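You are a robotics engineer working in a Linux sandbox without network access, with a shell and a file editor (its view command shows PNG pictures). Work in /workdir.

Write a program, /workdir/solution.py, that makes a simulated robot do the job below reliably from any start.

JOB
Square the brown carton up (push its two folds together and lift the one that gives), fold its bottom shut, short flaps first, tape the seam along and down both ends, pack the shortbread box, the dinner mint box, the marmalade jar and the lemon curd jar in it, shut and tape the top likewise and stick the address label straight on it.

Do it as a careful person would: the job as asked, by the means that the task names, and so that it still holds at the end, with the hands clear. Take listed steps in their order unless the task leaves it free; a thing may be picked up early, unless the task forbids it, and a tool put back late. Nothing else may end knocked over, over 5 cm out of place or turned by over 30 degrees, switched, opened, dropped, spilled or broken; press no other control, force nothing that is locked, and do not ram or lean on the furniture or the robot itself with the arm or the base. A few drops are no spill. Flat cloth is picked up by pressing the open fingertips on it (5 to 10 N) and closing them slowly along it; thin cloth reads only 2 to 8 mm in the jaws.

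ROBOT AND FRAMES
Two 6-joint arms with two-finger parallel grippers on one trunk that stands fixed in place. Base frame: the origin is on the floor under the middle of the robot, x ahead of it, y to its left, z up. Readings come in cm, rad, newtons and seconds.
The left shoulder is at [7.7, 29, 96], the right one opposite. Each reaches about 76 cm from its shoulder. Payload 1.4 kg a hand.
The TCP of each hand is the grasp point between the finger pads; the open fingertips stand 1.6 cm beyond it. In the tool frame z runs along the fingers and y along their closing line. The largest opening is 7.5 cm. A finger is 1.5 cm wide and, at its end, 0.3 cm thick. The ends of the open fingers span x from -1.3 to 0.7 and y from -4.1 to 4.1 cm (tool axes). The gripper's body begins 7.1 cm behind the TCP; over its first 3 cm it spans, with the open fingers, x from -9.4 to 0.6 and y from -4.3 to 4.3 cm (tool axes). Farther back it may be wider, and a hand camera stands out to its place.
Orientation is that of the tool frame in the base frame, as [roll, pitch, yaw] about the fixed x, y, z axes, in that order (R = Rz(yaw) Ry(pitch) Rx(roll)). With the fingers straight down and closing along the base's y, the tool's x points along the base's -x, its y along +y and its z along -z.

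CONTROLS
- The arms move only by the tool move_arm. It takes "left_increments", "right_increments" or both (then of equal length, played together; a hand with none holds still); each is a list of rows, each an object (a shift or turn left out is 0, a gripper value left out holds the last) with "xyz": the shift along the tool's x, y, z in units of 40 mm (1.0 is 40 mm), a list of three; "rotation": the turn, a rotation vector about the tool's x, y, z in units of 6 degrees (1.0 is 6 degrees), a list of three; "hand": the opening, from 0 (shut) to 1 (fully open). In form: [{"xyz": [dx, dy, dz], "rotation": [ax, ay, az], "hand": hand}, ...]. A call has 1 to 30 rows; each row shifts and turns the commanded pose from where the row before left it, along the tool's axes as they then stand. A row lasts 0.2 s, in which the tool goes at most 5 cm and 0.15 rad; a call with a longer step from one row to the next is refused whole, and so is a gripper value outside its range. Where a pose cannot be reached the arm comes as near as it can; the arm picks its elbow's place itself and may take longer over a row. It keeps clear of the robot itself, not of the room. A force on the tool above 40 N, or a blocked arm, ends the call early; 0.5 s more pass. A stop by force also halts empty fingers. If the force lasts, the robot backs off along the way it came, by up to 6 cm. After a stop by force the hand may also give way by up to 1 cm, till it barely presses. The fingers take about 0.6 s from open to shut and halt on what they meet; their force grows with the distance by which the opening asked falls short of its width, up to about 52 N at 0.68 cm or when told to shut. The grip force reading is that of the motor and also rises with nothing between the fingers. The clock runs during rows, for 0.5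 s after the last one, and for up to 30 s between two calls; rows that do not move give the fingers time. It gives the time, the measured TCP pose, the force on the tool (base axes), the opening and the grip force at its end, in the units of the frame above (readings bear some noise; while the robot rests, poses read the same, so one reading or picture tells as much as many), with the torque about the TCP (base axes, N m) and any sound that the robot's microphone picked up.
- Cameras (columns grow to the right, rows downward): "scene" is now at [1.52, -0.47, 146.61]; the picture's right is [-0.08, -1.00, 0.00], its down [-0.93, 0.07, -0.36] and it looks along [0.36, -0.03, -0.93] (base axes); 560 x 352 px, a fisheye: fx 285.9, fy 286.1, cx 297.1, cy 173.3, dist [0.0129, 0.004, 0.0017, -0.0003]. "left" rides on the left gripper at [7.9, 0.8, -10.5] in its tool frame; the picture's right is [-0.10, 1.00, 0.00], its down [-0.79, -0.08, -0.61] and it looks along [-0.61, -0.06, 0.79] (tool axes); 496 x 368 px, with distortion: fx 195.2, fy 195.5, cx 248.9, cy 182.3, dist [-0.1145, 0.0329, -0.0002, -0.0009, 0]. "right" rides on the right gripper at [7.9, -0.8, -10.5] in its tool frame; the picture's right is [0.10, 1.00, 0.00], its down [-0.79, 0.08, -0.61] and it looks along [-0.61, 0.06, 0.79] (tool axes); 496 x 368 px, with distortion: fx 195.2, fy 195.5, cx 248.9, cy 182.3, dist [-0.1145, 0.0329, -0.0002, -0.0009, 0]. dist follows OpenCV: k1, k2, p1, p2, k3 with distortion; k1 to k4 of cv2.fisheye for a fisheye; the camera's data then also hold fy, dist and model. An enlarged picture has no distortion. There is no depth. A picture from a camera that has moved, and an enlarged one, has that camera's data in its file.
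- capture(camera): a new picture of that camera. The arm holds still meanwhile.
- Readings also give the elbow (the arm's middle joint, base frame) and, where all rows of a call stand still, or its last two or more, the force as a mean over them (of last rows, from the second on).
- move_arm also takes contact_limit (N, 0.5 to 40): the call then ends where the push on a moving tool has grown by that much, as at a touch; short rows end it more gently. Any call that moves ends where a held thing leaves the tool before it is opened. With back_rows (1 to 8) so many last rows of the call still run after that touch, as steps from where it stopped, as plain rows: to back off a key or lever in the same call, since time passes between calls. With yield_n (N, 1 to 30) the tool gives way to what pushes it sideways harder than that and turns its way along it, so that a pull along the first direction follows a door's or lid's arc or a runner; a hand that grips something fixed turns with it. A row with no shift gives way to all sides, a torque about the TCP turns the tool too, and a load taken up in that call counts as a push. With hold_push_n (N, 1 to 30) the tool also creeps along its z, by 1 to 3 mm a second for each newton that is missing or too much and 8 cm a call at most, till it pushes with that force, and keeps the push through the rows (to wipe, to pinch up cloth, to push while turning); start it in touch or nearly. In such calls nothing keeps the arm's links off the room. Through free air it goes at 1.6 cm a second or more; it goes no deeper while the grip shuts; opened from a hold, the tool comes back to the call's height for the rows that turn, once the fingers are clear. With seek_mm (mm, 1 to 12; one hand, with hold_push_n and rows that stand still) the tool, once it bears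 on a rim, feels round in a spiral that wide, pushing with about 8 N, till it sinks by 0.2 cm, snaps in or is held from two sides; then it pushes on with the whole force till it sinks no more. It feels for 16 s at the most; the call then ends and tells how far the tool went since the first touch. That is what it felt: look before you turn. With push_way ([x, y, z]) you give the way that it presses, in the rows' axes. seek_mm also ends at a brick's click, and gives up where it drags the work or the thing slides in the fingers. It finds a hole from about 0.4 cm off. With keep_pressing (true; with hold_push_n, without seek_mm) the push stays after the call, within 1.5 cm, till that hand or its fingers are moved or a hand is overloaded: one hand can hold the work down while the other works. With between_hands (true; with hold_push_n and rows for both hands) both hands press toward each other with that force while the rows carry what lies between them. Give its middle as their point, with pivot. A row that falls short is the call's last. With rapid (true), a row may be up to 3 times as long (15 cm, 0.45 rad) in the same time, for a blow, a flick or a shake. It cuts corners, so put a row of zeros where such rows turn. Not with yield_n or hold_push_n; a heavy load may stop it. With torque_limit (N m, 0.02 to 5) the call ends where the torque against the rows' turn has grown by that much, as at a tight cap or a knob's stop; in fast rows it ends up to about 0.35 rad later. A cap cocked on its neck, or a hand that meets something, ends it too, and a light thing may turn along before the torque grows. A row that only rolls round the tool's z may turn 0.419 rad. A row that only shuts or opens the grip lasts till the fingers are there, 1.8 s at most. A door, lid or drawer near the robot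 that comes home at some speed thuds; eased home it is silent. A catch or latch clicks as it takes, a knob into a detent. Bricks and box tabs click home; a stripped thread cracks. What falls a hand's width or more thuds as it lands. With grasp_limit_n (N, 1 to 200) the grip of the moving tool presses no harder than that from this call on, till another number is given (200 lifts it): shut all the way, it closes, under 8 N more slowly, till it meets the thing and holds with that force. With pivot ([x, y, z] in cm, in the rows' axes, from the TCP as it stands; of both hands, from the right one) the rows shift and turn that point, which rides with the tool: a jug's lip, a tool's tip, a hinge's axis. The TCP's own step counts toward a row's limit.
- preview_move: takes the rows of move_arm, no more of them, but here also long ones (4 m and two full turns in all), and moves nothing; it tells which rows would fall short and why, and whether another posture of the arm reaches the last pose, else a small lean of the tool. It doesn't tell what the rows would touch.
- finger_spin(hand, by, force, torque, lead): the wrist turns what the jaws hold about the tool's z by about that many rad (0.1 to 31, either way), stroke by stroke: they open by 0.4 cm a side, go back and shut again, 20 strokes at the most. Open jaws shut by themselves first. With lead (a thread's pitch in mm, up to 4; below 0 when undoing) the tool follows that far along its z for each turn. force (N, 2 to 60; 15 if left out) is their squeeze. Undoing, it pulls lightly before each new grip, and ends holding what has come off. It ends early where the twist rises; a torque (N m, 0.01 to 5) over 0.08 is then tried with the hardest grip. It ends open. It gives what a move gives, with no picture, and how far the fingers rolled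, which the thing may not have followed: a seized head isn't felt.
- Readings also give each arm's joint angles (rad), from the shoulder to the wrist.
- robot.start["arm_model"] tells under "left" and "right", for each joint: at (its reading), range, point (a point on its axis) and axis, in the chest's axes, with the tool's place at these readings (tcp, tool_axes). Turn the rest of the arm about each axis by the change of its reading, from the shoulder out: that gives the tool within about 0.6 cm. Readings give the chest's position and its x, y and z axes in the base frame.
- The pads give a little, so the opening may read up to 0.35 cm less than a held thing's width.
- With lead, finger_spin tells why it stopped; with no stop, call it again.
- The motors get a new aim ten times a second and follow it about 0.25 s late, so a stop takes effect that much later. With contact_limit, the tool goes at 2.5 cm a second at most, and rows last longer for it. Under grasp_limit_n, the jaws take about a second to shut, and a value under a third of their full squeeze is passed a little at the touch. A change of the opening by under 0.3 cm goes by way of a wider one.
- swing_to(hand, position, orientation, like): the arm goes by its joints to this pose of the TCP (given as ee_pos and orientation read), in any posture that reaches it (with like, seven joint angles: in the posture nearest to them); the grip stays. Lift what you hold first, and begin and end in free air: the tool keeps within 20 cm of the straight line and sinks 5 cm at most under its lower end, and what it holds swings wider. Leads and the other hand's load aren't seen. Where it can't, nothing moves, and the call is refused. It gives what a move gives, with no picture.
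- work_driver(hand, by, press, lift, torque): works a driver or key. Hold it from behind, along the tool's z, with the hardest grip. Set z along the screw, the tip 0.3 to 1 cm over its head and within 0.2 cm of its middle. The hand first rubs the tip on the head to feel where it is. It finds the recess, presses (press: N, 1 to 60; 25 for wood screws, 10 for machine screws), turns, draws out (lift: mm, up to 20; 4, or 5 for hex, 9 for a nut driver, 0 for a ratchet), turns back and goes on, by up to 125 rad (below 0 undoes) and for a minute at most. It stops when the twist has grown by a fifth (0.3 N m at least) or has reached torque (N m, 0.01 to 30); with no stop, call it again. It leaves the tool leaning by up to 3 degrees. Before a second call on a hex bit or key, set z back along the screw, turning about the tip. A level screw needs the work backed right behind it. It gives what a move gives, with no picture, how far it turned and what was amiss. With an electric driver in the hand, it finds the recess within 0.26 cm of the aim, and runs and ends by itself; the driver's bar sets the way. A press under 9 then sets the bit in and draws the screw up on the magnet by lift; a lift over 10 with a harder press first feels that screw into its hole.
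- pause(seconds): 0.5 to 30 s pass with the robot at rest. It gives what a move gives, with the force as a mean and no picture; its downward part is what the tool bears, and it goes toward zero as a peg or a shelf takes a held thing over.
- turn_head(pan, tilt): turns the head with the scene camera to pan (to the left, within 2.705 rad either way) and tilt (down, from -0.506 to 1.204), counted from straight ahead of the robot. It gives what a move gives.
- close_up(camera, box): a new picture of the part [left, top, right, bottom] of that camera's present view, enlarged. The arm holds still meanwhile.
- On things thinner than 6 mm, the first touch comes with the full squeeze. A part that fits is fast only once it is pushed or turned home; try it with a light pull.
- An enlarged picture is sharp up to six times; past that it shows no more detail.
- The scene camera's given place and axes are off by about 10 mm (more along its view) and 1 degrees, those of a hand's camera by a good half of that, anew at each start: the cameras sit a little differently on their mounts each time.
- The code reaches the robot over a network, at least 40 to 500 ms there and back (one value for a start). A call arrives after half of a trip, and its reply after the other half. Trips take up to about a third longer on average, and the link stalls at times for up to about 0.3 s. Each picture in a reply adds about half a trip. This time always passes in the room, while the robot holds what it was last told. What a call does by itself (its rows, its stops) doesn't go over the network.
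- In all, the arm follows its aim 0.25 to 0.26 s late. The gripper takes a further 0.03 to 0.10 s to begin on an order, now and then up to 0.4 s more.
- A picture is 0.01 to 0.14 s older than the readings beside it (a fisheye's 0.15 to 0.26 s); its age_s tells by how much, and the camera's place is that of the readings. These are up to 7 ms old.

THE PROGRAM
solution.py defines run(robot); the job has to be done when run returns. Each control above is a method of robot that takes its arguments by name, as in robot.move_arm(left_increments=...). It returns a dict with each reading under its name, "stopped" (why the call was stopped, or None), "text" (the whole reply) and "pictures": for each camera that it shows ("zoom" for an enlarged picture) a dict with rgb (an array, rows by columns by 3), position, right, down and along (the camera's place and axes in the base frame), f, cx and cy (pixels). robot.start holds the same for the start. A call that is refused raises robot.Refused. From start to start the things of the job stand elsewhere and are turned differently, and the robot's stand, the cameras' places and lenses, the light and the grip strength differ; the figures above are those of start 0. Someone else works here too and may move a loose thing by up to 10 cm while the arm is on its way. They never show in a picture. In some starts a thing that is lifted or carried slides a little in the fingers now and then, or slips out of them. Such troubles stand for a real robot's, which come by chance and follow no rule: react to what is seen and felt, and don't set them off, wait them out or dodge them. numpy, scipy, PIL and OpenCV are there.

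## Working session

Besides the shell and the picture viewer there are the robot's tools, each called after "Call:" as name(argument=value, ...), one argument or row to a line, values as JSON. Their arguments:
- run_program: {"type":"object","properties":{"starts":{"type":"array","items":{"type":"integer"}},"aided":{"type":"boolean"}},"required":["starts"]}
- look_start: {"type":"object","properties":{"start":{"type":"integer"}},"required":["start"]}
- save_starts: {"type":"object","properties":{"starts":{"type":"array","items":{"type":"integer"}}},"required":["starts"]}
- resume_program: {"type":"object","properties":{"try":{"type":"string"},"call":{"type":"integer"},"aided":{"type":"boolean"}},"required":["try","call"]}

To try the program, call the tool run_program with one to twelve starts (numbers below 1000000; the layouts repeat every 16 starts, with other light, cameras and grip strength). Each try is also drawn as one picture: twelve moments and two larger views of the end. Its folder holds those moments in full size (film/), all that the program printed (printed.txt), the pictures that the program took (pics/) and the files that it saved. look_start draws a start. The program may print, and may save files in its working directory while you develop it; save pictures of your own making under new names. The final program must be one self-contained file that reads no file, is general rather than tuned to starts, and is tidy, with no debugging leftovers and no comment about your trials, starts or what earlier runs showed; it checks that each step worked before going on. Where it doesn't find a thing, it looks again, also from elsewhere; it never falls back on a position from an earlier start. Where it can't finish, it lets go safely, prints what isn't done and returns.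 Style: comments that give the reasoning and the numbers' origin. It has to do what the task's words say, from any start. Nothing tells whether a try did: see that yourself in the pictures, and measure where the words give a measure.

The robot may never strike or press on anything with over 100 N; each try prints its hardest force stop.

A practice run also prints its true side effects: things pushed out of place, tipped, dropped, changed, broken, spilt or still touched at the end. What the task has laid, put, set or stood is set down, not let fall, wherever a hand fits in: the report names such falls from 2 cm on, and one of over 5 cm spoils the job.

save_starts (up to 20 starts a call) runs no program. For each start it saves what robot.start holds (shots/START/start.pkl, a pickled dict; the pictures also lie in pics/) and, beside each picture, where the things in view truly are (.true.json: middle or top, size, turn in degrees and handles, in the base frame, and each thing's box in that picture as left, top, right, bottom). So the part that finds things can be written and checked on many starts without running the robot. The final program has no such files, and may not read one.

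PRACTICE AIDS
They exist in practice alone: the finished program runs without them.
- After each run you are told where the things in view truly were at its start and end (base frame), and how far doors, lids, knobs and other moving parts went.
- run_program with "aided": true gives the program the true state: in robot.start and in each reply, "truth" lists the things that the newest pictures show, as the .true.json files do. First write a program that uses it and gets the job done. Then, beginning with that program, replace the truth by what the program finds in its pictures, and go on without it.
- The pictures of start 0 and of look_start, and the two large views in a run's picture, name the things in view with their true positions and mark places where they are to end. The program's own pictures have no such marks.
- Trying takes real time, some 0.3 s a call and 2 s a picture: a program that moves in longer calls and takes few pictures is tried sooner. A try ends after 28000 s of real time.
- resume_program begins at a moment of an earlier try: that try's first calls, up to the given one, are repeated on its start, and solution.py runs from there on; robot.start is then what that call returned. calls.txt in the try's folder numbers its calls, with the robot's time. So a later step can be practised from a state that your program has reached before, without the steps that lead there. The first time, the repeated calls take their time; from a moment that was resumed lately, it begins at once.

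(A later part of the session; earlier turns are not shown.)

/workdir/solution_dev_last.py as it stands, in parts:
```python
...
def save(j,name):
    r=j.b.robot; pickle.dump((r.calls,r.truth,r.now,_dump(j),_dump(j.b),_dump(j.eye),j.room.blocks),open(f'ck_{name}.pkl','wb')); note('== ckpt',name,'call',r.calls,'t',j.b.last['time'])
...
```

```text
truly, parts that move: brown carton left wall turns from 90 (shut) to 0 (open) degrees: 2 at the start, 2 to 135 on the way, 89.1 at the end; brown carton left bottom flap turns from 90 (shut) to 0 (open) degrees: 0 at the start, -0.9 to 139.9 on the way, 89.7 at the end; brown carton front bottom flap turns from 90 (shut) to 0 (open) degrees: 0 at the start, -1.5 to 90.2 on the way, 90 at the end; brown carton back wall turns from 90 (shut) to 0 (open) degrees: 178 at the start, 45 to 178 on the way, 90.9 at the end; brown carton left top flap turns from 90 (shut) to 0 (open) degrees: 0 at the start, 0 to 123.2 on the way, 89.8 at the end; brown carton back bottom flap turns from 90 (shut) to 0 (open) degrees: 0 at the start, -1.5 to 90.3 on the way, 90 at the end; brown carton front top flap turns from 90 (shut) to 0 (open) degrees: 0 at the start, -0.6 to 90.3 on the way, 90.1 at the end; microwave timer dial turns from 0 (shut) to 300 (open) degrees: 0 at the start, 0 to 0 on the way, 0 at the end
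Trying again: the fold did not give
Trying again: the fold did not give
Trying again: the fold did not give
Trying again: stopped in row 8 (left hand): the held thing left the tool; the commanded pose is now the measured one
Trying again: stopped in row 1 (left hand): the held thing left the tool; the commanded pose is now the measured one
Trying again: a short flap did not stay folded
The carton is packed, taped and labelled.

start 69: the program ran to its end; ended at 1050 s after 405 calls; force stops 0; side effects: none; picture: runs/082_start69/film.png
truly, at the start (base frame, cm): brown carton middle [40.7, -13.1, 74.2], turned -108.0 degrees; shortbread box middle [57.0, 5.1, 75.8], turned -64.0 degrees; brown carton inside top [36.5, -11.7, 82.8], turned -108.0 degrees; dinner mint box middle [59.6, -24.6, 75.5], turned 108.0 degrees; marmalade jar middle [31.9, 11.4, 77.0], turned 9.0 degrees; lemon curd jar middle [45.8, 7.7, 77.0], turned -3.0 degrees; address label middle [58.1, -38.3, 81.5], turned -103.0 degrees; microwave timer dial middle [48.0, 31.6, 100.7], turned to 0.0 degrees (shut 0.0, open 300.0); brown carton back bottom flap middle [26.5, -26.3, 75.2], turned to 0.0 degrees (shut 90.0, open 0.0); brown carton back wall middle [35.4, -29.2, 75.2], turned to 178.0 degrees (shut 90.0, open 0.0); microwave power dial middle [48.0, 31.6, 110.4], turned to 180.0 degrees (shut 0.0, open 180.0); microwave door middle [50.8, 54.6, 105.1], turned to 0.0 degrees (shut 0.0, open 100.0); brown carton back top flap middle [44.3, -32.1, 75.2], turned to 0.0 degrees (shut 90.0, open 0.0); brown carton front bottom flap middle [31.8, -10.1, 74.2], turned to 0.0 degrees (shut 90.0, open 0.0); brown carton left bottom flap middle [33.3, -6.9, 74.9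], turned to 0.0 degrees (shut 90.0, open 0.0); brown carton left wall middle [41.8, -9.7, 74.9], turned to 2.0 degrees (shut 90.0, open 0.0)
truly, at the end (base frame, cm): brown carton middle [48.7, -0.7, 79.2], turned -48.0 degrees; brown carton inside top [42.2, -6.5, 74.8], turned -48.0 degrees; dinner mint box middle [41.0, -10.2, 76.1], turned -48.0 degrees; marmalade jar middle [40.1, 2.5, 77.7], turned 85.0 degrees; lemon curd jar middle [34.6, -2.5, 77.7], turned 85.0 degrees; address label middle [39.9, -9.0, 84.5], turned 43.0 degrees; microwave timer dial middle [48.0, 31.6, 100.7], turned to 0.0 degrees (shut 0.0, open 300.0); microwave power dial middle [48.0, 31.6, 110.4], turned to 180.0 degrees (shut 0.0, open 180.0); microwave door middle [50.8, 54.6, 105.1], turned to 0.0 degrees (shut 0.0, open 100.0); red tape gun middle [44.2, -57.1, 76.9], turned -8.0 degrees; top sink unit drawer middle [54.6, 54.5, 78.8], slid to 0.0 (shut 0.0, open 47.5); brown carton back wall middle [35.9, -12.5, 79.2], turned to 90.6 degrees (shut 90.0, open 0.0); brown carton back top flap middle [39.1, -9.6, 84.3], turned to 90.0 degrees (shut 90.0, open 0.0); brown carton right top flap middle [47.5, -12.4, 83.9], turned to 89.7 degrees (shut 90.0, open 0.0); label feeder middle [60.7, -38.8, 77.7], turned -103.0 degrees; brown carton right wall middle [50.4, -15.6, 79.2], turned to 89.4 degrees (shut 90.0, open 0.0)
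truly, parts that move: microwave timer dial turns from 0 (shut) to 300 (open) degrees: 0 at the start, 0 to 0 on the way, 0 at the end; brown carton back bottom flap turns from 90 (shut) to 0 (open) degrees: 0 at the start, 0 to 90.3 on the way, 90 at the end; brown carton back wall turns from 90 (shut) to 0 (open) degrees: 178 at the start, 45 to 178 on the way, 90.6 at the end; microwave power dial turns from 0 (shut) to 180 (open) degrees: 180 at the start, 180 to 180 on the way, 180 at the end; microwave door turns from 0 (shut) to 100 (open) degrees: 0 at the start, 0 to 0 on the way, 0 at the end; brown carton back top flap turns from 90 (shut) to 0 (open) degrees: 0 at the start, -0.4 to 90.1 on the way, 90 at the end; brown carton front bottom flap turns from 90 (shut) to 0 (open) degrees: 0 at the start, 0 to 90.2 on the way, 90 at the end; brown carton left bottom flap turns from 90 (shut) to 0 (open) degrees: 0 at the start, 0 to 144.4 on the way, 89.7 at the end
The carton is packed, taped and labelled.

start 70: the program ran to its end; ended at 924 s after 416 calls; force stops 0; side effects: none; picture: runs/082_start70/film.png
truly, at the start (base frame, cm): brown carton middle [42.5, 0.0, 74.2], turned -90.0 degrees; shortbread box middle [60.8, 22.1, 75.8], turned -116.0 degrees; brown carton inside top [38.0, 0.0, 82.8], turned -90.0 degrees; dinner mint box middle [62.2, 9.3, 75.5], turned -116.0 degrees; marmalade jar middle [32.8, 25.0, 77.0], turned 98.0 degrees; lemon curd jar middle [50.6, 20.5, 77.0], turned 170.0 degrees; address label middle [63.5, -23.5, 81.5], turned -90.0 degrees; brown carton back bottom flap middle [33.1, -17.0, 75.2], turned to 0.0 degrees (shut 90.0, open 0.0); brown carton front bottom flap middle [33.1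, 0.0, 74.2], turned to 0.0 degrees (shut 90.0, open 0.0); brown carton back wall middle [42.5, -17.0, 75.2], turned to 178.0 degrees (shut 90.0, open 0.0); brown carton left bottom flap middle [33.5, 3.5, 74.9], turned to 0.0 degrees (shut 90.0, open 0.0); brown carton left wall middle [42.5, 3.5, 74.9], turned to 2.0 degrees (shut 90.0, open 0.0); brown carton back top flap middle [51.9, -17.0, 75.2], turned to 0.0 degrees (shut 90.0, open 0.0); microwave timer dial middle [53.0, 46.6, 100.7], turned to 0.0 degrees (shut 0.0, open 300.0); brown carton front top flap middle [51.9, 0.0, 74.2], turned to 0.0 degrees (shut 90.0, open 0.0); brown carton left top flap middle [51.5, 3.5, 74.9], turned to 0.0 degrees (shut 90.0, open 0.0)
truly, at the end (base frame, cm): brown carton middle [47.5, 0.6, 79.2], turned -55.0 degrees; lemon curd jar middle [32.9, -0.2, 77.7], turned -128.0 degrees; address label middle [37.8, -7.0, 84.5], turned 35.0 degrees; microwave timer dial middle [53.0, 46.6, 100.7], turned to 0.0 degrees (shut 0.0, open 300.0); microwave power dial middle [53.0, 46.6, 110.4], turned to 180.0 degrees (shut 0.0, open 180.0); red tape gun middle [46.0, -41.8, 76.9], turned 10.0 degrees; microwave door middle [55.8, 69.6, 105.1], turned to 0.0 degrees (shut 0.0, open 100.0); brown carton right top flap middle [44.9, -10.9, 83.9], turned to 89.8 degrees (shut 90.0, open 0.0); brown carton back top flap middle [36.9, -7.0, 84.3], turned to 90.0 degrees (shut 90.0, open 0.0); brown carton back wall middle [33.4, -9.4, 79.2], turned to 90.8 degrees (shut 90.0, open 0.0); brown carton right wall middle [47.4, -14.4, 79.2], turned to 89.2 degrees (shut 90.0, open 0.0); brown carton left wall middle [33.5, 5.6, 79.2], turned to 89.2 degrees (shut 90.0, open 0.0);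 brown carton left top flap middle [36.0, 2.1, 83.9], turned to 89.8 degrees (shut 90.0, open 0.0)
truly, parts that move: brown carton back bottom flap turns from 90 (shut) to 0 (open) degrees: 0 at the start, -1.4 to 90.3 on the way, 90 at the end; brown carton front bottom flap turns from 90 (shut) to 0 (open) degrees: 0 at the start, -1.5 to 90.2 on the way, 90 at the end; brown carton back wall turns from 90 (shut) to 0 (open) degrees: 178 at the start, 45 to 178 on the way, 90.8 at the end; brown carton left bottom flap turns from 90 (shut) to 0 (open) degrees: 0 at the start, 0 to 149.6 on the way, 89.7 at the end; brown carton left wall turns from 90 (shut) to 0 (open) degrees: 2 at the start, 2 to 135 on the way, 89.2 at the end; brown carton back top flap turns from 90 (shut) to 0 (open) degrees: 0 at the start, -0.6 to 90.1 on the way, 90 at the end; microwave timer dial turns from 0 (shut) to 300 (open) degrees: 0 at the start, 0 to 0 on the way, 0 at the end; brown carton front top flap turns from 90 (shut) to 0 (open) degrees: 0 at the start, -1.2 to 90.3 on the way, 90 at the end
The carton is packed, taped and labelled.

start 71: the program ran to its end; ended at 760 s after 370 calls; force stops 0; side effects: none; picture: runs/082_start71/film.png
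truly, at the start (base frame, cm): shortbread box middle [55.0, 19.0, 75.8], turned 16.0 degrees; brown carton inside top [37.5, -8.7, 82.8], turned -106.0 degrees; dinner mint box middle [57.4, 5.4, 75.5], turned -15.0 degrees; marmalade jar middle [30.9, 12.4, 77.0], turned 31.0 degrees; lemon curd jar middle [28.1, 23.0, 77.0], turned 54.0 degrees; address label middle [61.4, -34.0, 81.5], turned -65.0 degrees; microwave timer dial middle [48.0, 36.7, 100.7], turned to 0.0 degrees (shut 0.0, open 300.0); brown carton back bottom flap middle [28.0, -23.7, 75.2], turned to 0.0 degrees (shut 90.0, open 0.0); brown carton front bottom flap middle [32.7, -7.3, 74.2], turned to 0.0 degrees (shut 90.0, open 0.0); brown carton left bottom flap middle [34.1, -4.1, 74.9], turned to 0.0 degrees (shut 90.0, open 0.0); brown carton back wall middle [37.0, -26.3, 75.2], turned to 178.0 degrees (shut 90.0, open 0.0); microwave power dial middle [48.0, 36.7, 110.4], turned to 180.0 degrees (shut 0.0, open 180.0); brown carton left wall middle [42.7, -6.6, 74.9], turned to 2.0 degrees (shut 90.0, open 0.0); brown carton back top flap middle [46.0, -28.9, 75.2], turned to 0.0 degrees (shut 90.0, open 0.0); brown carton front top flap middle [50.8, -12.6, 74.2], turned to 0.0 degrees (shut 90.0, open 0.0); brown carton left top flap middle [51.4, -9.1, 74.9], turned to 0.0 degrees (shut 90.0, open 0.0)
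truly, at the end (base frame, cm): brown carton middle [45.3, -11.3, 79.2], turned -56.0 degrees; lemon curd jar middle [40.0, -24.1, 77.7], turned 61.0 degrees; address label middle [35.9, -18.6, 84.5], turned 34.0 degrees; microwave timer dial middle [48.0, 36.7, 100.7], turned to 0.0 degrees (shut 0.0, open 300.0); microwave power dial middle [48.0, 36.7, 110.4], turned to 180.0 degrees (shut 0.0, open 180.0); microwave door middle [50.8, 59.6, 105.1], turned to 0.0 degrees (shut 0.0, open 100.0); brown carton right top flap middle [42.5, -22.8, 83.9], turned to 89.8 degrees (shut 90.0, open 0.0); brown carton back top flap middle [34.6, -18.8, 84.3], turned to 90.1 degrees (shut 90.0, open 0.0); brown carton back wall middle [31.0, -21.2, 79.2], turned to 90.6 degrees (shut 90.0, open 0.0); brown carton right wall middle [44.9, -26.4, 79.2], turned to 89.4 degrees (shut 90.0, open 0.0); red tape gun middle [49.2, -53.7, 76.9], turned 1.0 degrees; brown carton front top flap middle [41.7, -13.8, 84.3], turned to 90.1 degrees (shut 90.0, open 0.0); brown carton back bottom flap middle [34.6, -18.8, 74.2], turned to 90.0 degrees (shut 90.0, open 0.0); brown carton left top flap middle [33.8, -9.7, 83.9], turned to 89.8 degrees (shut 90.0, open 0.0); top sink unit drawer middle [54.6, 59.5, 78.8], slid to 0.0 (shut 0.0, open 47.5); microwave turntable middle [67.3, 58.8, 95.8], turned to 0.0 degrees (shut 0.0, open 90.0)
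truly, parts that move: microwave timer dial turns from 0 (shut) to 300 (open) degrees: 0 at the start, 0 to 0 on the way, 0 at the end; brown carton back bottom flap turns from 90 (shut) to 0 (open) degrees: 0 at the start, 0 to 90.3 on the way, 90 at the end; brown carton front bottom flap turns from 90 (shut) to 0 (open) degrees: 0 at the start, 0 to 90.3 on the way, 90 at the end; brown carton left bottom flap turns from 90 (shut) to 0 (open) degrees: 0 at the start, 0 to 148 on the way, 89.7 at the end; brown carton back wall turns from 90 (shut) to 0 (open) degrees: 178 at the start, 45 to 178 on the way, 90.6 at the end; microwave power dial turns from 0 (shut) to 180 (open) degrees: 180 at the start, 180 to 180 on the way, 180 at the end; brown carton left wall turns from 90 (shut) to 0 (open) degrees: 2 at the start, 2 to 135 on the way, 89.4 at the end; brown carton back top flap turns from 90 (shut) to 0 (open) degrees: 0 at the start, -0.9 to 90.2 on the way, 90.1 at the end
The carton is packed, taped and labelled.

start 72: the program ran to its end; ended at 804 s after 368 calls; force stops 0; side effects: none; picture: runs/082_start72/film.png
truly, at the start (base frame, cm): brown carton middle [35.3, -14.3, 74.2], turned -98.0 degrees; shortbread box middle [44.1, 5.9, 75.8], turned -19.0 degrees; brown carton inside top [30.9, -13.6, 82.8], turned -98.0 degrees; dinner mint box middle [61.3, 3.0, 75.5], turned 109.0 degrees; marmalade jar middle [27.5, 12.2, 77.0], turned -143.0 degrees; lemon curd jar middle [38.2, 23.3, 77.0], turned -166.0 degrees; address label middle [56.0, -30.7, 81.5], turned -93.0 degrees; brown carton back wall middle [32.8, -31.1, 75.2], turned to 178.0 degrees (shut 90.0, open 0.0); brown carton back bottom flap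 middle [23.5, -29.7, 75.2], turned to 0.0 degrees (shut 90.0, open 0.0); brown carton left wall middle [35.8, -10.8, 74.9], turned to 2.0 degrees (shut 90.0, open 0.0); brown carton front bottom flap middle [26.0, -12.9, 74.2], turned to 0.0 degrees (shut 90.0, open 0.0); brown carton back top flap middle [42.1, -32.5, 75.2], turned to 0.0 degrees (shut 90.0, open 0.0); brown carton left bottom flap middle [26.9, -9.5, 74.9], turned to 0.0 degrees (shut 90.0, open 0.0); brown carton front top flap middle [44.6, -15.7, 74.2], turned to 0.0 degrees (shut 90.0, open 0.0); brown carton left top flap middle [44.7, -12.1, 74.9], turned to 0.0 degrees (shut 90.0, open 0.0); microwave timer dial middle [48.0, 36.6, 100.7], turned to 0.0 degrees (shut 0.0, open 300.0)
truly, at the end (base frame, cm): brown carton middle [43.4, -10.0, 79.2], turned -57.0 degrees; lemon curd jar middle [37.8, -24.2, 77.7], turned 148.0 degrees; address label middle [33.8, -17.2, 84.5], turned 33.0 degrees; microwave timer dial middle [48.0, 36.6, 100.7], turned to 0.0 degrees (shut 0.0, open 300.0); microwave power dial middle [48.0, 36.6, 110.4], turned to 180.0 degrees (shut 0.0, open 180.0); microwave door middle [50.8, 59.6, 105.1], turned to 0.0 degrees (shut 0.0, open 100.0); brown carton right top flap middle [40.4, -21.4, 83.9], turned to 89.8 degrees (shut 90.0, open 0.0); brown carton back top flap middle [32.5, -17.2, 84.3], turned to 90.0 degrees (shut 90.0, open 0.0); brown carton right wall middle [42.8, -25.0, 79.2], turned to 89.3 degrees (shut 90.0, open 0.0); brown carton back wall middle [28.9, -19.6, 79.2], turned to 90.7 degrees (shut 90.0, open 0.0); red tape gun middle [49.6, -55.0, 76.9], turned 2.0 degrees; brown carton front top flap middle [39.8, -12.3, 84.3], turned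 to 90.1 degrees (shut 90.0, open 0.0); top sink unit drawer middle [54.6, 59.5, 78.8], slid to 0.0 (shut 0.0, open 47.5); brown carton left top flap middle [31.9, -8.2, 83.9], turned to 89.8 degrees (shut 90.0, open 0.0); label feeder middle [58.6, -30.9, 77.7], turned -93.0 degrees; microwave turntable middle [67.3, 58.7, 95.8], turned to 0.0 degrees (shut 0.0, open 90.0)
truly, parts that move: brown carton back wall turns from 90 (shut) to 0 (open) degrees: 178 at the start, 45 to 178 on the way, 90.7 at the end; brown carton back bottom flap turns from 90 (shut) to 0 (open) degrees: 0 at the start, 0 to 90.3 on the way, 90 at the end; brown carton left wall turns from 90 (shut) to 0 (open) degrees: 2 at the start, 2 to 135 on the way, 89.3 at the end; brown carton front bottom flap turns from 90 (shut) to 0 (open) degrees: 0 at the start, 0 to 90.3 on the way, 90 at the end; brown carton back top flap turns from 90 (shut) to 0 (open) degrees: 0 at the start, -0.6 to 90.3 on the way, 90 at the end; brown carton left bottom flap turns from 90 (shut) to 0 (open) degrees: 0 at the start, 0 to 142.2 on the way, 89.7 at the end; brown carton front top flap turns from 90 (shut) to 0 (open) degrees: 0 at the start, -0.1 to 90.3 on the way, 90.1 at the end; brown carton left top flap turns from 90 (shut) to 0 (open) degrees: 0 at the start, 0 to 121.8 on the way, 89.8 at the end
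The carton is packed, taped and labelled.

start 73: the program ran to its end; ended at 902 s after 406 calls; force stops 0; side effects: none; picture: runs/082_start73/film.png
truly, at the start (base frame, cm): brown carton middle [47.4, -2.9, 74.2], turned -80.0 degrees; shortbread box middle [63.1, 19.0, 75.8], turned -42.0 degrees; brown carton inside top [43.0, -3.6, 82.8], turned -80.0 degrees; dinner mint box middle [67.1, 5.6, 75.5], turned 171.0 degrees; marmalade jar middle [39.3, 28.6, 77.0], turned -175.0 degrees; lemon curd jar middle [34.8, 21.2, 77.0], turned -93.0 degrees; brown carton front bottom flap middle [38.2, -4.5, 74.2], turned to 0.0 degrees (shut 90.0, open 0.0); brown carton left bottom flap middle [38.0, -0.9, 74.9], turned to 0.0 degrees (shut 90.0, open 0.0); brown carton back bottom flap middle [41.1, -21.2, 75.2], turned to 0.0 degrees (shut 90.0, open 0.0); brown carton left wall middle [46.8, 0.6, 74.9], turned to 2.0 degrees (shut 90.0, open 0.0); brown carton back wall middle [50.4, -19.6, 75.2], turned to 178.0 degrees (shut 90.0, open 0.0); brown carton left top flap middle [55.7, 2.1, 74.9], turned to 0.0 degrees (shut 90.0, open 0.0); brown carton front top flap middle [56.7, -1.2, 74.2], turned to 0.0 degrees (shut 90.0, open 0.0); brown carton back top flap middle [59.6, -18.0, 75.2], turned to 0.0 degrees (shut 90.0, open 0.0); microwave timer dial middle [58.0, 46.6, 100.7], turned to 0.0 degrees (shut 0.0, open 300.0); microwave power dial middle [58.0, 46.6, 110.4], turned to 180.0 degrees (shut 0.0, open 180.0)
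truly, at the end (base frame, cm): brown carton middle [51.4, -3.6, 79.2], turned -53.0 degrees; marmalade jar middle [52.4, -12.5, 77.7], turned 103.0 degrees; lemon curd jar middle [46.2, -16.6, 77.7], turned -130.0 degrees; address label middle [42.6, -11.3, 84.5], turned 38.0 degrees; microwave timer dial middle [58.0, 46.6, 100.7], turned to 0.0 degrees (shut 0.0, open 300.0); microwave power dial middle [58.0, 46.6, 110.4], turned to 180.0 degrees (shut 0.0, open 180.0); brown carton back wall middle [37.5, -14.0, 79.2], turned to 90.3 degrees (shut 90.0, open 0.0); brown carton back top flap middle [41.0, -11.5, 84.3], turned to 90.0 degrees (shut 90.0, open 0.0); brown carton right top flap middle [49.2, -15.1, 83.9], turned to 89.8 degrees (shut 90.0, open 0.0); red tape gun middle [56.8, -45.5, 76.9], turned 10.0 degrees; brown carton right wall middle [51.8, -18.6, 79.2], turned to 89.7 degrees (shut 90.0, open 0.0); microwave door middle [60.8, 69.6, 105.1], turned to 0.0 degrees (shut 0.0, open 100.0); brown carton back bottom flap middle [41.0, -11.5, 74.2], turned to 90.0 degrees (shut 90.0, open 0.0); brown carton front top flap middle [47.9, -6.2, 84.3], turned to 90.0 degrees (shut 90.0, open 0.0); brown carton left top flap middle [39.8, -2.5, 83.9], turned to 89.8 degrees (shut 90.0, open 0.0)
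truly, parts that move: brown carton front bottom flap turns from 90 (shut) to 0 (open) degrees: 0 at the start, -1.5 to 90.3 on the way, 90 at the end; brown carton left bottom flap turns from 90 (shut) to 0 (open) degrees: 0 at the start, 0 to 145.8 on the way, 89.7 at the end; brown carton back bottom flap turns from 90 (shut) to 0 (open) degrees: 0 at the start, -1.5 to 90.3 on the way, 90 at the end; brown carton left wall turns from 90 (shut) to 0 (open) degrees: 2 at the start, 2 to 134.1 on the way, 89.7 at the end; brown carton back wall turns from 90 (shut) to 0 (open) degrees: 178 at the start, 45.9 to 178 on the way, 90.3 at the end; brown carton left top flap turns from 90 (shut) to 0 (open) degrees: 0 at the start, 0 to 124.3 on the way, 89.8 at the end; brown carton front top flap turns from 90 (shut) to 0 (open) degrees: 0 at the start, -0.3 to 90.3 on the way, 90 at the end; brown carton back top flap turns from 90 (shut) to 0 (open) degrees: 0 at the start, -0.9 to 90.3 on the way, 90 at the end
Trying again: the fold did not give
The carton is packed, taped and labelled.

start 74: the program ran to its end; ended at 756 s after 359 calls; force stops 0; side effects: none; picture: runs/082_start74/film.png
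truly, at the start (base frame, cm): brown carton middle [42.5, -12.5, 74.2], turned -98.0 degrees; shortbread box middle [28.6, 17.6, 75.8], turned 97.0 degrees; brown carton inside top [38.1, -11.9, 82.8], turned -98.0 degrees; dinner mint box middle [41.9, 9.6, 75.5], turned 129.0 degrees; marmalade jar middle [54.5, 21.1, 77.0], turned -25.0 degrees; lemon curd jar middle [53.0, 10.5, 77.0], turned -72.0 degrees; address label middle [64.0, -31.8, 81.5], turned -90.0 degrees; microwave timer dial middle [53.0, 36.7, 100.7], turned to 0.0 degrees (shut 0.0, open 300.0); microwave power dial middle [53.0, 36.7, 110.4], turned to 180.0 degrees (shut 0.0, open 180.0); brown carton right bottom flap middle [30.8, -31.6, 74.5], turned to -0.0 degrees (shut 90.0, open 0.0); brown carton back bottom flap middle [30.9, -28.0, 75.2], turned to 0.0 degrees (shut 90.0, open 0.0); microwave door middle [55.8, 59.6, 105.1], turned to 0.0 degrees (shut 0.0, open 100.0); brown carton back wall middle [40.2, -29.3, 75.2], turned to 178.0 degrees (shut 90.0, open 0.0); red tape gun middle [51.5, -54.1, 76.9], turned 1.0 degrees; brown carton back top flap middle [49.5, -30.6, 75.2], turned to 0.0 degrees (shut 90.0, open 0.0); top sink unit drawer middle [59.6, 59.5, 78.8], slid to 0.0 (shut 0.0, open 47.5)
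truly, at the end (base frame, cm): brown carton middle [51.8, -4.5, 79.2], turned -61.0 degrees; lemon curd jar middle [45.3, -17.2, 77.7], turned -109.0 degrees; address label middle [41.9, -11.1, 84.5], turned 29.0 degrees; microwave timer dial middle [53.0, 36.7, 100.7], turned to 0.0 degrees (shut 0.0, open 300.0); microwave power dial middle [53.0, 36.7, 110.4], turned to 180.0 degrees (shut 0.0, open 180.0); microwave door middle [55.8, 59.6, 105.1], turned to 0.0 degrees (shut 0.0, open 100.0); red tape gun middle [51.7, -54.1, 76.9], turned 1.0 degrees; brown carton right top flap middle [48.0, -15.6, 83.9], turned to 89.7 degrees (shut 90.0, open 0.0); brown carton back top flap middle [40.5, -10.9, 84.3], turned to 89.9 degrees (shut 90.0, open 0.0); brown carton back wall middle [36.7, -13.0, 79.2], turned to 90.6 degrees (shut 90.0, open 0.0); brown carton right wall middle [50.1, -19.4, 79.2], turned to 89.4 degrees (shut 90.0, open 0.0); top sink unit drawer middle [59.6, 59.5, 78.8], slid to 0.0 (shut 0.0, open 47.5); brown carton back bottom flap middle [40.5, -10.9, 74.2], turned to 90.0 degrees (shut 90.0, open 0.0); brown carton front top flap middle [48.0, -6.6, 84.3], turned to 90.0 degrees (shut 90.0, open 0.0)
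truly, parts that move: microwave timer dial turns from 0 (shut) to 300 (open) degrees: 0 at the start, 0 to 0 on the way, 0 at the end; microwave power dial turns from 0 (shut) to 180 (open) degrees: 180 at the start, 180 to 180 on the way, 180 at the end; brown carton right bottom flap turns from 90 (shut) to 0 (open) degrees: -0 at the start, -0 to 138.5 on the way, 89.7 at the end; brown carton back bottom flap turns from 90 (shut) to 0 (open) degrees: 0 at the start, 0 to 90.3 on the way, 90 at the end; microwave door turns from 0 (shut) to 100 (open) degrees: 0 at the start, 0 to 0 on the way, 0 at the end; brown carton back wall turns from 90 (shut) to 0 (open) degrees: 178 at the start, 45 to 178 on the way, 90.6 at the end; brown carton back top flap turns from 90 (shut) to 0 (open) degrees: 0 at the start, -0.3 to 90.1 on the way, 89.9 at the end; top sink unit drawer slides from 0 (shut) to 475 (open) mm: 0 at the start, 0 to 0 on the way, 0 at the end
The carton is packed, taped and labelled.

start 75: the program ran to its end; ended at 824 s after 357 calls; force stops 0; side effects: none; picture: runs/082_start75/film.png
truly, at the start (base frame, cm): shortbread box middle [25.5, 15.2, 75.8], turned 85.0 degrees; brown carton inside top [29.6, -9.4, 82.8], turned -94.0 degrees; dinner mint box middle [55.0, -18.7, 75.5], turned -160.0 degrees; marmalade jar middle [50.3, 8.7, 77.0], turned -68.0 degrees; lemon curd jar middle [38.4, 19.2, 77.0], turned 102.0 degrees; address label middle [61.2, -34.6, 81.5], turned -88.0 degrees; brown carton left bottom flap middle [25.4, -5.6, 74.9], turned to 0.0 degrees (shut 90.0, open 0.0); brown carton left wall middle [34.3, -6.2, 74.9], turned to 2.0 degrees (shut 90.0, open 0.0); brown carton front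 bottom flap middle [24.7, -9.1, 74.2], turned to 0.0 degrees (shut 90.0, open 0.0); brown carton left top flap middle [43.3, -6.8, 74.9], turned to 0.0 degrees (shut 90.0, open 0.0); brown carton right bottom flap middle [23.8, -29.5, 74.5], turned to -0.0 degrees (shut 90.0, open 0.0); red tape gun middle [44.1, -53.9, 76.9], turned -1.0 degrees; brown carton right wall middle [32.7, -30.2, 74.5], turned to 2.0 degrees (shut 90.0, open 0.0); brown carton front top flap middle [43.5, -10.3, 74.2], turned to 0.0 degrees (shut 90.0, open 0.0); brown carton back bottom flap middle [23.6, -26.0, 75.2], turned to 0.0 degrees (shut 90.0, open 0.0); brown carton back wall middle [33.0, -26.6, 75.2], turned to 178.0 degrees (shut 90.0, open 0.0)
truly, at the end (base frame, cm): brown carton middle [45.2, -15.3, 79.2], turned -60.0 degrees; lemon curd jar middle [39.2, -29.6, 77.7], turned 61.0 degrees; address label middle [35.2, -22.2, 84.5], turned 30.0 degrees; microwave timer dial middle [48.0, 36.6, 100.7], turned to 0.0 degrees (shut 0.0, open 300.0); microwave power dial middle [48.0, 36.6, 110.4], turned to 180.0 degrees (shut 0.0, open 180.0); brown carton right top flap middle [41.7, -26.7, 83.9], turned to 89.8 degrees (shut 90.0, open 0.0); brown carton back top flap middle [34.1, -22.2, 84.3], turned to 90.0 degrees (shut 90.0, open 0.0); microwave door middle [50.8, 59.6, 105.1], turned to 0.0 degrees (shut 0.0, open 100.0); brown carton back wall middle [30.4, -24.4, 79.2], turned to 90.9 degrees (shut 90.0, open 0.0); brown carton right wall middle [44.0, -30.4, 79.2], turned to 89.1 degrees (shut 90.0, open 0.0); red tape gun middle [43.8, -53.8, 76.9], turned -6.0 degrees; brown carton front top flap middle [41.5, -17.5, 84.3], turned to 90.1 degrees (shut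 90.0, open 0.0); brown carton left top flap middle [33.9, -13.0, 83.9], turned to 89.8 degrees (shut 90.0, open 0.0); top sink unit drawer middle [54.6, 59.5, 78.8], slid to 0.0 (shut 0.0, open 47.5); brown carton front bottom flap middle [41.5, -17.5, 74.2], turned to 90.0 degrees (shut 90.0, open 0.0); brown carton left wall middle [31.6, -9.4, 79.2], turned to 89.1 degrees (shut 90.0, open 0.0)
truly, parts that move: brown carton left bottom flap turns from 90 (shut) to 0 (open) degrees: 0 at the start, 0 to 143.8 on the way, 89.7 at the end; brown carton left wall turns from 90 (shut) to 0 (open) degrees: 2 at the start, 2 to 135 on the way, 89.1 at the end; brown carton front bottom flap turns from 90 (shut) to 0 (open) degrees: 0 at the start, -1.5 to 90.2 on the way, 90 at the end; brown carton left top flap turns from 90 (shut) to 0 (open) degrees: 0 at the start, 0 to 121.6 on the way, 89.8 at the end; brown carton right bottom flap turns from 90 (shut) to 0 (open) degrees: -0 at the start, -0 to 138.5 on the way, 89.7 at the end; brown carton right wall turns from 90 (shut) to 0 (open) degrees: 2 at the start, 2 to 95.4 on the way, 89.1 at the end; brown carton front top flap turns from 90 (shut) to 0 (open) degrees: 0 at the start, -1.1 to 90.3 on the way, 90.1 at the end; brown carton back bottom flap turns from 90 (shut) to 0 (open) degrees: 0 at the start, -1.5 to 90.3 on the way, 90 at the end
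The carton is packed, taped and labelled.
```

```bash
cd /workdir && cmp final.py solution.py && echo same && ls runs/082_start66 && ls runs/082_start66/film && ls runs/082_start66/pics | wc -l && ls runs/082_start66/pics | tail -12 && python3 -c "
from PIL import Image
import glob
for f in sorted(glob.glob('runs/082_start66/film/*'))[-4:]+['runs/082_start66/film.png']:
    print(f, Image.open(f).size)"
```

```text
same
calls.txt
film
film.png
pics
printed.txt
solution.py
00_0s.png
01_28s.png
02_53s.png
03_92s.png
04_160s.png
05_210s.png
06_294s.png
07_367s.png
08_529s.png
09_738s.png
10_823s.png
11_928s.png
210
398_right.json
398_right.png
406_zoom.json
406_zoom.png
407_zoom.json
407_zoom.png
409_zoom.json
409_zoom.png
422_zoom.json
422_zoom.png
423_zoom.json
423_zoom.png
runs/082_start66/film/08_529s.png (640, 400)
runs/082_start66/film/09_738s.png (640, 400)
runs/082_start66/film/10_823s.png (640, 400)
runs/082_start66/film/11_928s.png (640, 400)
runs/082_start66/film.png (1280, 1000)
```

View /workdir/runs/082_start68/film.png

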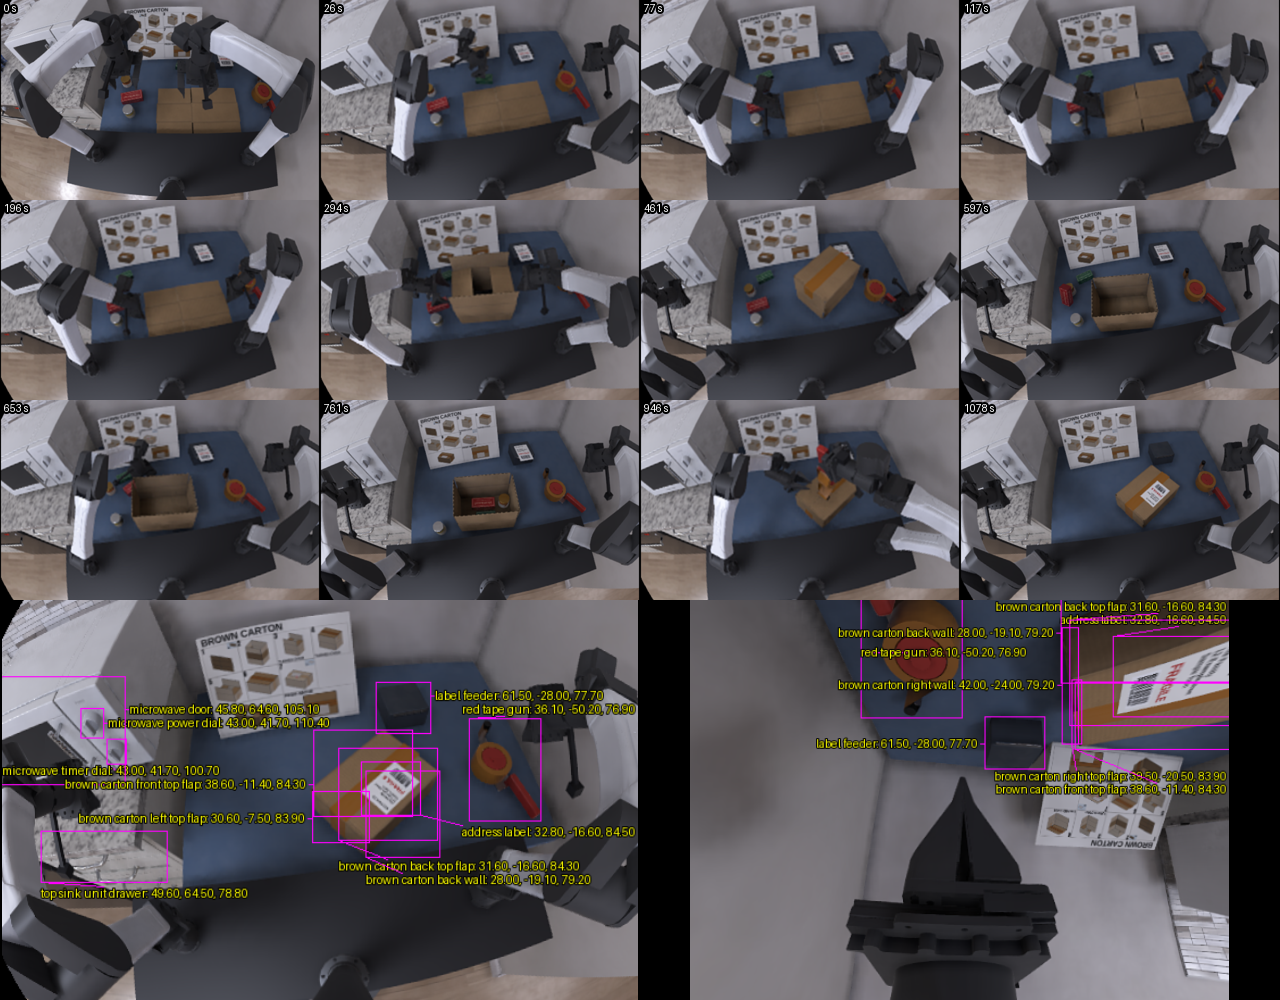

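```bash
cd /workdir && grep -n "def tape\b\|def tape(\|def right_end_taped\|def taped\|def pack(" -A48 final.py | sed -n 1,230p; tail -5 runs/082_start66/calls.txt | cut -c1-200
```

```text
1011:    def taped(self, shot, c, run):
1012-        """The share of a run of points (u, z) on the carton that has tape. By the light, the tape's
1013-        a + b is 0.2 to 0.7 higher than that of the card beside it."""
1014-        tint = np.float32(shot.abv[0] + shot.abv[1])
1015-        strip, *card = (shot.read(tint, shot.pixels(np.array([[c.at(u, w, z) for w in ws] for u, z in run]))).mean(1)
1016-                        for ws in ((-1, 0, 1), (-5, -4.5), (4.5, 5)))
1017-        return np.mean(strip - np.maximum(*card) > 0.11)
1018-
1019:    def tape(self, c):
1020-        """How much of the seam, and of the top 3 cm of the left end, is taped."""
1021-        shot = self.close_up(c.at(), 44)
1022-        return (self.taped(shot, c, [(u, 0.7) for u in range(-11, 12)]),
1023-                self.taped(shot, c, [(LENGTH / 2 + CARD, -z / 2) for z in range(1, 7)]))
1024-
1025-    def right_end(self, c):
1026-        """The same for the right end, from the right hand. Its camera's aim is in doubt by 2 cm there."""
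1027-        shot = self.from_hand('right')
1028-        run = [(-LENGTH / 2 - CARD, -z / 2) for z in range(2, 7)]
1029-        return max(self.taped(shot, c.but(mid=c.mid + c.w * aside), run) for aside in (-2, -1, 0, 1, 2))
1030-
1031-    def flat_carton(self):
1032-        """It lies with its creases roughly along x, so a search from there finds it."""
1033-        return self.carton([Carton(next(self.spots(self.overview(), 'card', TABLE + 1, 27, 'box')), Y, -X, 2.0)])
1034-
1035-    def fit_carton(self, shot, c, far, turns):
1036-        hides = self.cover(shot, 'box', *GOODS)
1037-
1038-        def cover(p):
1039-            # The floor, seen in front of the table, has the colour of card.
1040-            rays = p - shot.at
1041-            return hides(p) | (shot.at[0] + rays[:, 0] / rays[:, 2] * (TABLE - shot.at[2]) < self.front - 1)
1042-
1043-        def varied(c, v):
1044-            angle, mid = 90.0 if c.taped else max(2, c.angle + v[3]), c.mid + V(v[0], v[1], v[4])
1045-            mid[2] = v[4] + (TABLE + CARD + WIDTH / 2 * sin(angle) if abs(c.n[2]) < 0.5 else c.rolled(0).mid[2] - 0.3)
1046-            return c.turned(rot(Z, v[2]), mid).but(angle=angle, **{k: c.flaps[k] + d for k, d in zip(PANELS, v[5:])})
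1047-
1048-        def pieces(c):
1049-            return [('card', corners(*block)) for block in c.blocks().values()]
1050-
1051-        # A flap that was never folded stands within 3 degrees of its wall.
1052-        c = varied(c.but(**{k: 0.0 for k, a in c.flaps.items() if abs(a) < 12}), np.zeros(9))
1053-        shift, turn = scan(shot, pieces(c), c.mid, far, turns, cover, 1.0 if far < 5 else 1.5)
1054-        c = c.turned(rot(Z, turn), c.mid + shift)
1055-        spread = np.r_[3, 3, 10, 15 if c.angle > 10 else 1, 0.15, [{0: 3, 90: 0.5}.get(c.flaps[k], 8) for k in PANELS]]
1056-        v, support, length = fit(shot, lambda v: pieces(varied(c, v)), spread, cover, (2.5, 1.8, 1.2, 0.8, 0.5, 0.4))
1057-        return support * min(1, length / 50), varied(c, v)
1058-
1059-    def carton(self, guesses):
1060-        """The best fitting of some guesses at the carton, each moved by up to 14 cm. The first is the likeliest."""
1061-        def best(shot, guesses, far, turns):
1062-            found = [self.fit_carton(shot, c, far, turns) for c in guesses]
1063-            return max([(found[0][0] + 0.04, found[0][1])] + found[1:], key=first)
1064-
1065-        found = best(self.close_up(guesses[0].mid, 58), guesses, 4, range(-12, 13, 6))
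1066-        if found[0] < 0.72:
1067-            guess = best(self.overview(), guesses, 14, range(-42, 43, 7))[1]
--
1887:    def right_end_taped(self):
1888-        """That end faces away from the head, so the right hand looks at it, if it has room to."""
1889-        c, share = self.c, 1.0
1890-        way = rot(Z, -45) @ c.u
1891-        with suppress(Failed):
1892-            self.b.travel({'right': reach('right', c.at(-LENGTH / 2 - CARD, 0, 10) - way * 10, camera_out(way, 40))})
1893-            share = self.eye.right_end(c)
1894-        self.rest()
1895-        return share > 0.5
1896-
1897:    def tape(self):
1898-        """Roll one strip up the right end, along the seam and down the left end. The tape sticks
1899-        where the roller presses with over 3 N, and the blade cuts it where it meets the card."""
1900-        b = self.b
1901-        self.to_work(3)
1902-        self.rest()
1903-        self.take_gun(True)
1904-        b.travel({'right': self.taping_pose(-19, 2, 110)})
1905-        self.see_held_gun()
1906-        self.shut_flaps()
1907-        self.see_carton(still=True)
1908-        stuck = self.tape_right_end()
1909-        self.hold_far_side()
1910-        whole = self.tape_left_end()
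1911-        b.travel({'right': self.taping_pose(-19, 8, 100)})
1912-        b.shift({'left': Z * 5})
1913-        self.rest(['left'])
1914-        self.lay_gun(*self.gun_place)
1915-        seam, end = self.eye.tape(self.see_carton(self.c.but(far=45, near=45)))
1916-        expect(seam > 0.8 and whole, 'one strip does not hold the seam shut')
1917-        self.place_carton(self.c.but(**SHUT))
1918-        expect(stuck and end > 0.6 and self.right_end_taped(), 'the tape does not go down both ends')
1919-
1920-    # ------------------------------------------------------------ the goods
1921-
1922-    def pinches(self, name, packing, margin=0):
1923-        """Ways to pinch a thing where it stands, the best first, as (score, hand, posture). For
1924-        packing the hand has to stand as it will in the carton: tilted by 6 on a box, by 40 on a jar."""
1925-        mid, axes, size = self.room.blocks[name]
1926-        jar, found = abs(size[0] - size[1]) < 0.1, []
1927-        gauge = self.room.gauge(['box'] if self.c.angle < 10 else [], [name])
1928-        for hand in [self.packer] if packing else SIDE:
1929-            if jar:
1930-                outward = azimuth(mid - V(6, 30 * SIDE[hand], 0))
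1931-                ways = [(heading(outward + a), tilt, 0, 0, abs(a) / 300 + abs(tilt - 40) / 200)
1932-                        for a in range(-120, 121, 15) for tilt in ((40,) if packing else (0, 20, 40, 50, 58))]
1933-            elif packing:
1934-                ways = [(s * axes[:, 0], 6, lean, size[0] / 2 - 2.4, abs(lean) / 30)
1935-                        for s in (1, -1) for lean in (0, 6, -6)]
1936-            else:
1937-                askew = [(0, 0)] + [k * V(*a) for k in (1, -1) for a in ((7, 0), (10, 10), (10, 18), (12, 27))]
1938-                ways = [(rot(Z, skew) @ axes[:, 0] * s, tilt, lean, along,
1939-                         (abs(lean) + abs(skew) + 2 * abs(along)) / 30)
1940-                        for s in (1, -1) for tilt in (0, 15, 30, 42, 49) for along in (0, -1.5, -3, 2)
1941-                        for lean, skew in askew]
1942-            for way, tilt, lean, along, cost in ways:
1943-                R = rot(way, lean) @ camera_out(way, tilt)
1944-                tip = V(*mid[:2], TABLE + (3.6 if jar else 1.2 + abs(lean) / 30)) + way * along
1945-                p = tip - R @ TIP + jar * way * TIP[2] * sin(tilt)
--
2094:    def pack(self, name):
2095-        def choose():
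2096-            for _ in range(3):
2097-                ways = self.pinches(name, True)
2098-                if ways:
2099-                    return ways[0][1:]
2100-                self.fetch(name)
2101-                self.see(name)
2102-            raise Failed(f'the {name} cannot be taken')
2103-
2104-        self.see_carton()
2105-        hand = self.pick(name, choose)
2106-        slot, R = self.slot(name, hand)
2107-        # The hand has about 1 cm of room to either side. If it jams, it was that much off.
2108-        for inward in (0, 0.8, -0.6, 1.4):
2109-            q = reach(hand, slot - self.c.w * np.sign(SLOTS[name][1]) * inward, R, self.holds[hand][1])
2110-            if self.set_down(hand, q, 20.5, 1.2):
2111-                break
2112-        else:
2113-            raise Failed(f'the {name} does not go into its place')
2114-        self.room.drop(name)
2115-        self.rest([hand])
2116-
2117-    def choose_packer(self):
2118-        """The left hand packs if it reaches into the carton well enough, else the right one."""
2119-        def spare(hand):
2120-            poses = [(*self.slot(name, hand), 0 if 'jar' in name else 3) for name in SLOTS]
2121-            return min(solve(hand, p - SIDE[hand] * self.c.u * along, R)[1].min() for p, R, along in poses)
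2122-        self.packer = 'left' if spare('left') > min(0.0, spare('right')) else 'right'
2123-
2124-    def make_room(self):
2125-        """Stand aside the goods that are behind the carton or too near its left fold."""
2126-        c = self.c
2127-        fold = c.mid + c.u * LENGTH / 2 - c.across * WIDTH / 2
2128-        zone = Room()
2129-        zone.blocks = {'fold': (V(*(fold + c.u * 2.5)[:2], TABLE), c.axes, V(8, 20, 18)),
2130-                       'behind': (V(50, fold[1] - 50, TABLE), I3, V(100, 100, 20))}
2131-        for name in sorted(GOODS, key=lambda n: self.room.blocks[n][0][0]):
2132-            for _ in range(3):
2133-                if zone.gauge()(outline(*self.room.blocks[name])).min() < 0:
2134-                    self.bring(name, zone.blocks)
2135-
2136-    # ------------------------------------------------------------ the label
2137-
2138-    def label_grip(self):
2139-        """The room (cm) that the right hand has to pinch the label's overhang, its tilt, and how it is
2140-        turned from there: as level and as straight on as the things in front of the feeder allow."""
2141-        mid, way = self.poses['label'][0], self.poses['label'][1][:, 0]
2142-        gauge, options = self.room.gauge(ignore=['label']), []
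369 917.1 s move_arm
370 920.8 s move_arm
371 926.1 s move_arm
372 926.6 s close_up
373 927.4 s close_up
```

```bash
cd /workdir && python3 - <<'E'
from PIL import Image, ImageDraw
import glob
W,H=400,300
im=Image.new('RGB',(W*4,H*3))
for k,s in enumerate(range(66,76)):
    fs=sorted(glob.glob(f'runs/082_start{s}/pics/*_zoom.png'))
    a=Image.open(fs[-2]).convert('RGB'); print(s,fs[-2],a.size)
    a.thumbnail((W,H)); ImageDraw.Draw(a).text((3,3),str(s),fill='yellow')
    im.paste(a,(k%4*W,k//4*H))
im.save('tmp/v.png')
E
```

```text
66 runs/082_start66/pics/422_zoom.png (560, 560)
67 runs/082_start67/pics/433_zoom.png (560, 560)
68 runs/082_start68/pics/593_zoom.png (560, 560)
69 runs/082_start69/pics/458_zoom.png (560, 560)
70 runs/082_start70/pics/463_zoom.png (560, 560)
71 runs/082_start71/pics/417_zoom.png (560, 560)
72 runs/082_start72/pics/415_zoom.png (560, 560)
73 runs/082_start73/pics/458_zoom.png (560, 560)
74 runs/082_start74/pics/406_zoom.png (560, 560)
75 runs/082_start75/pics/404_zoom.png (560, 560)
```

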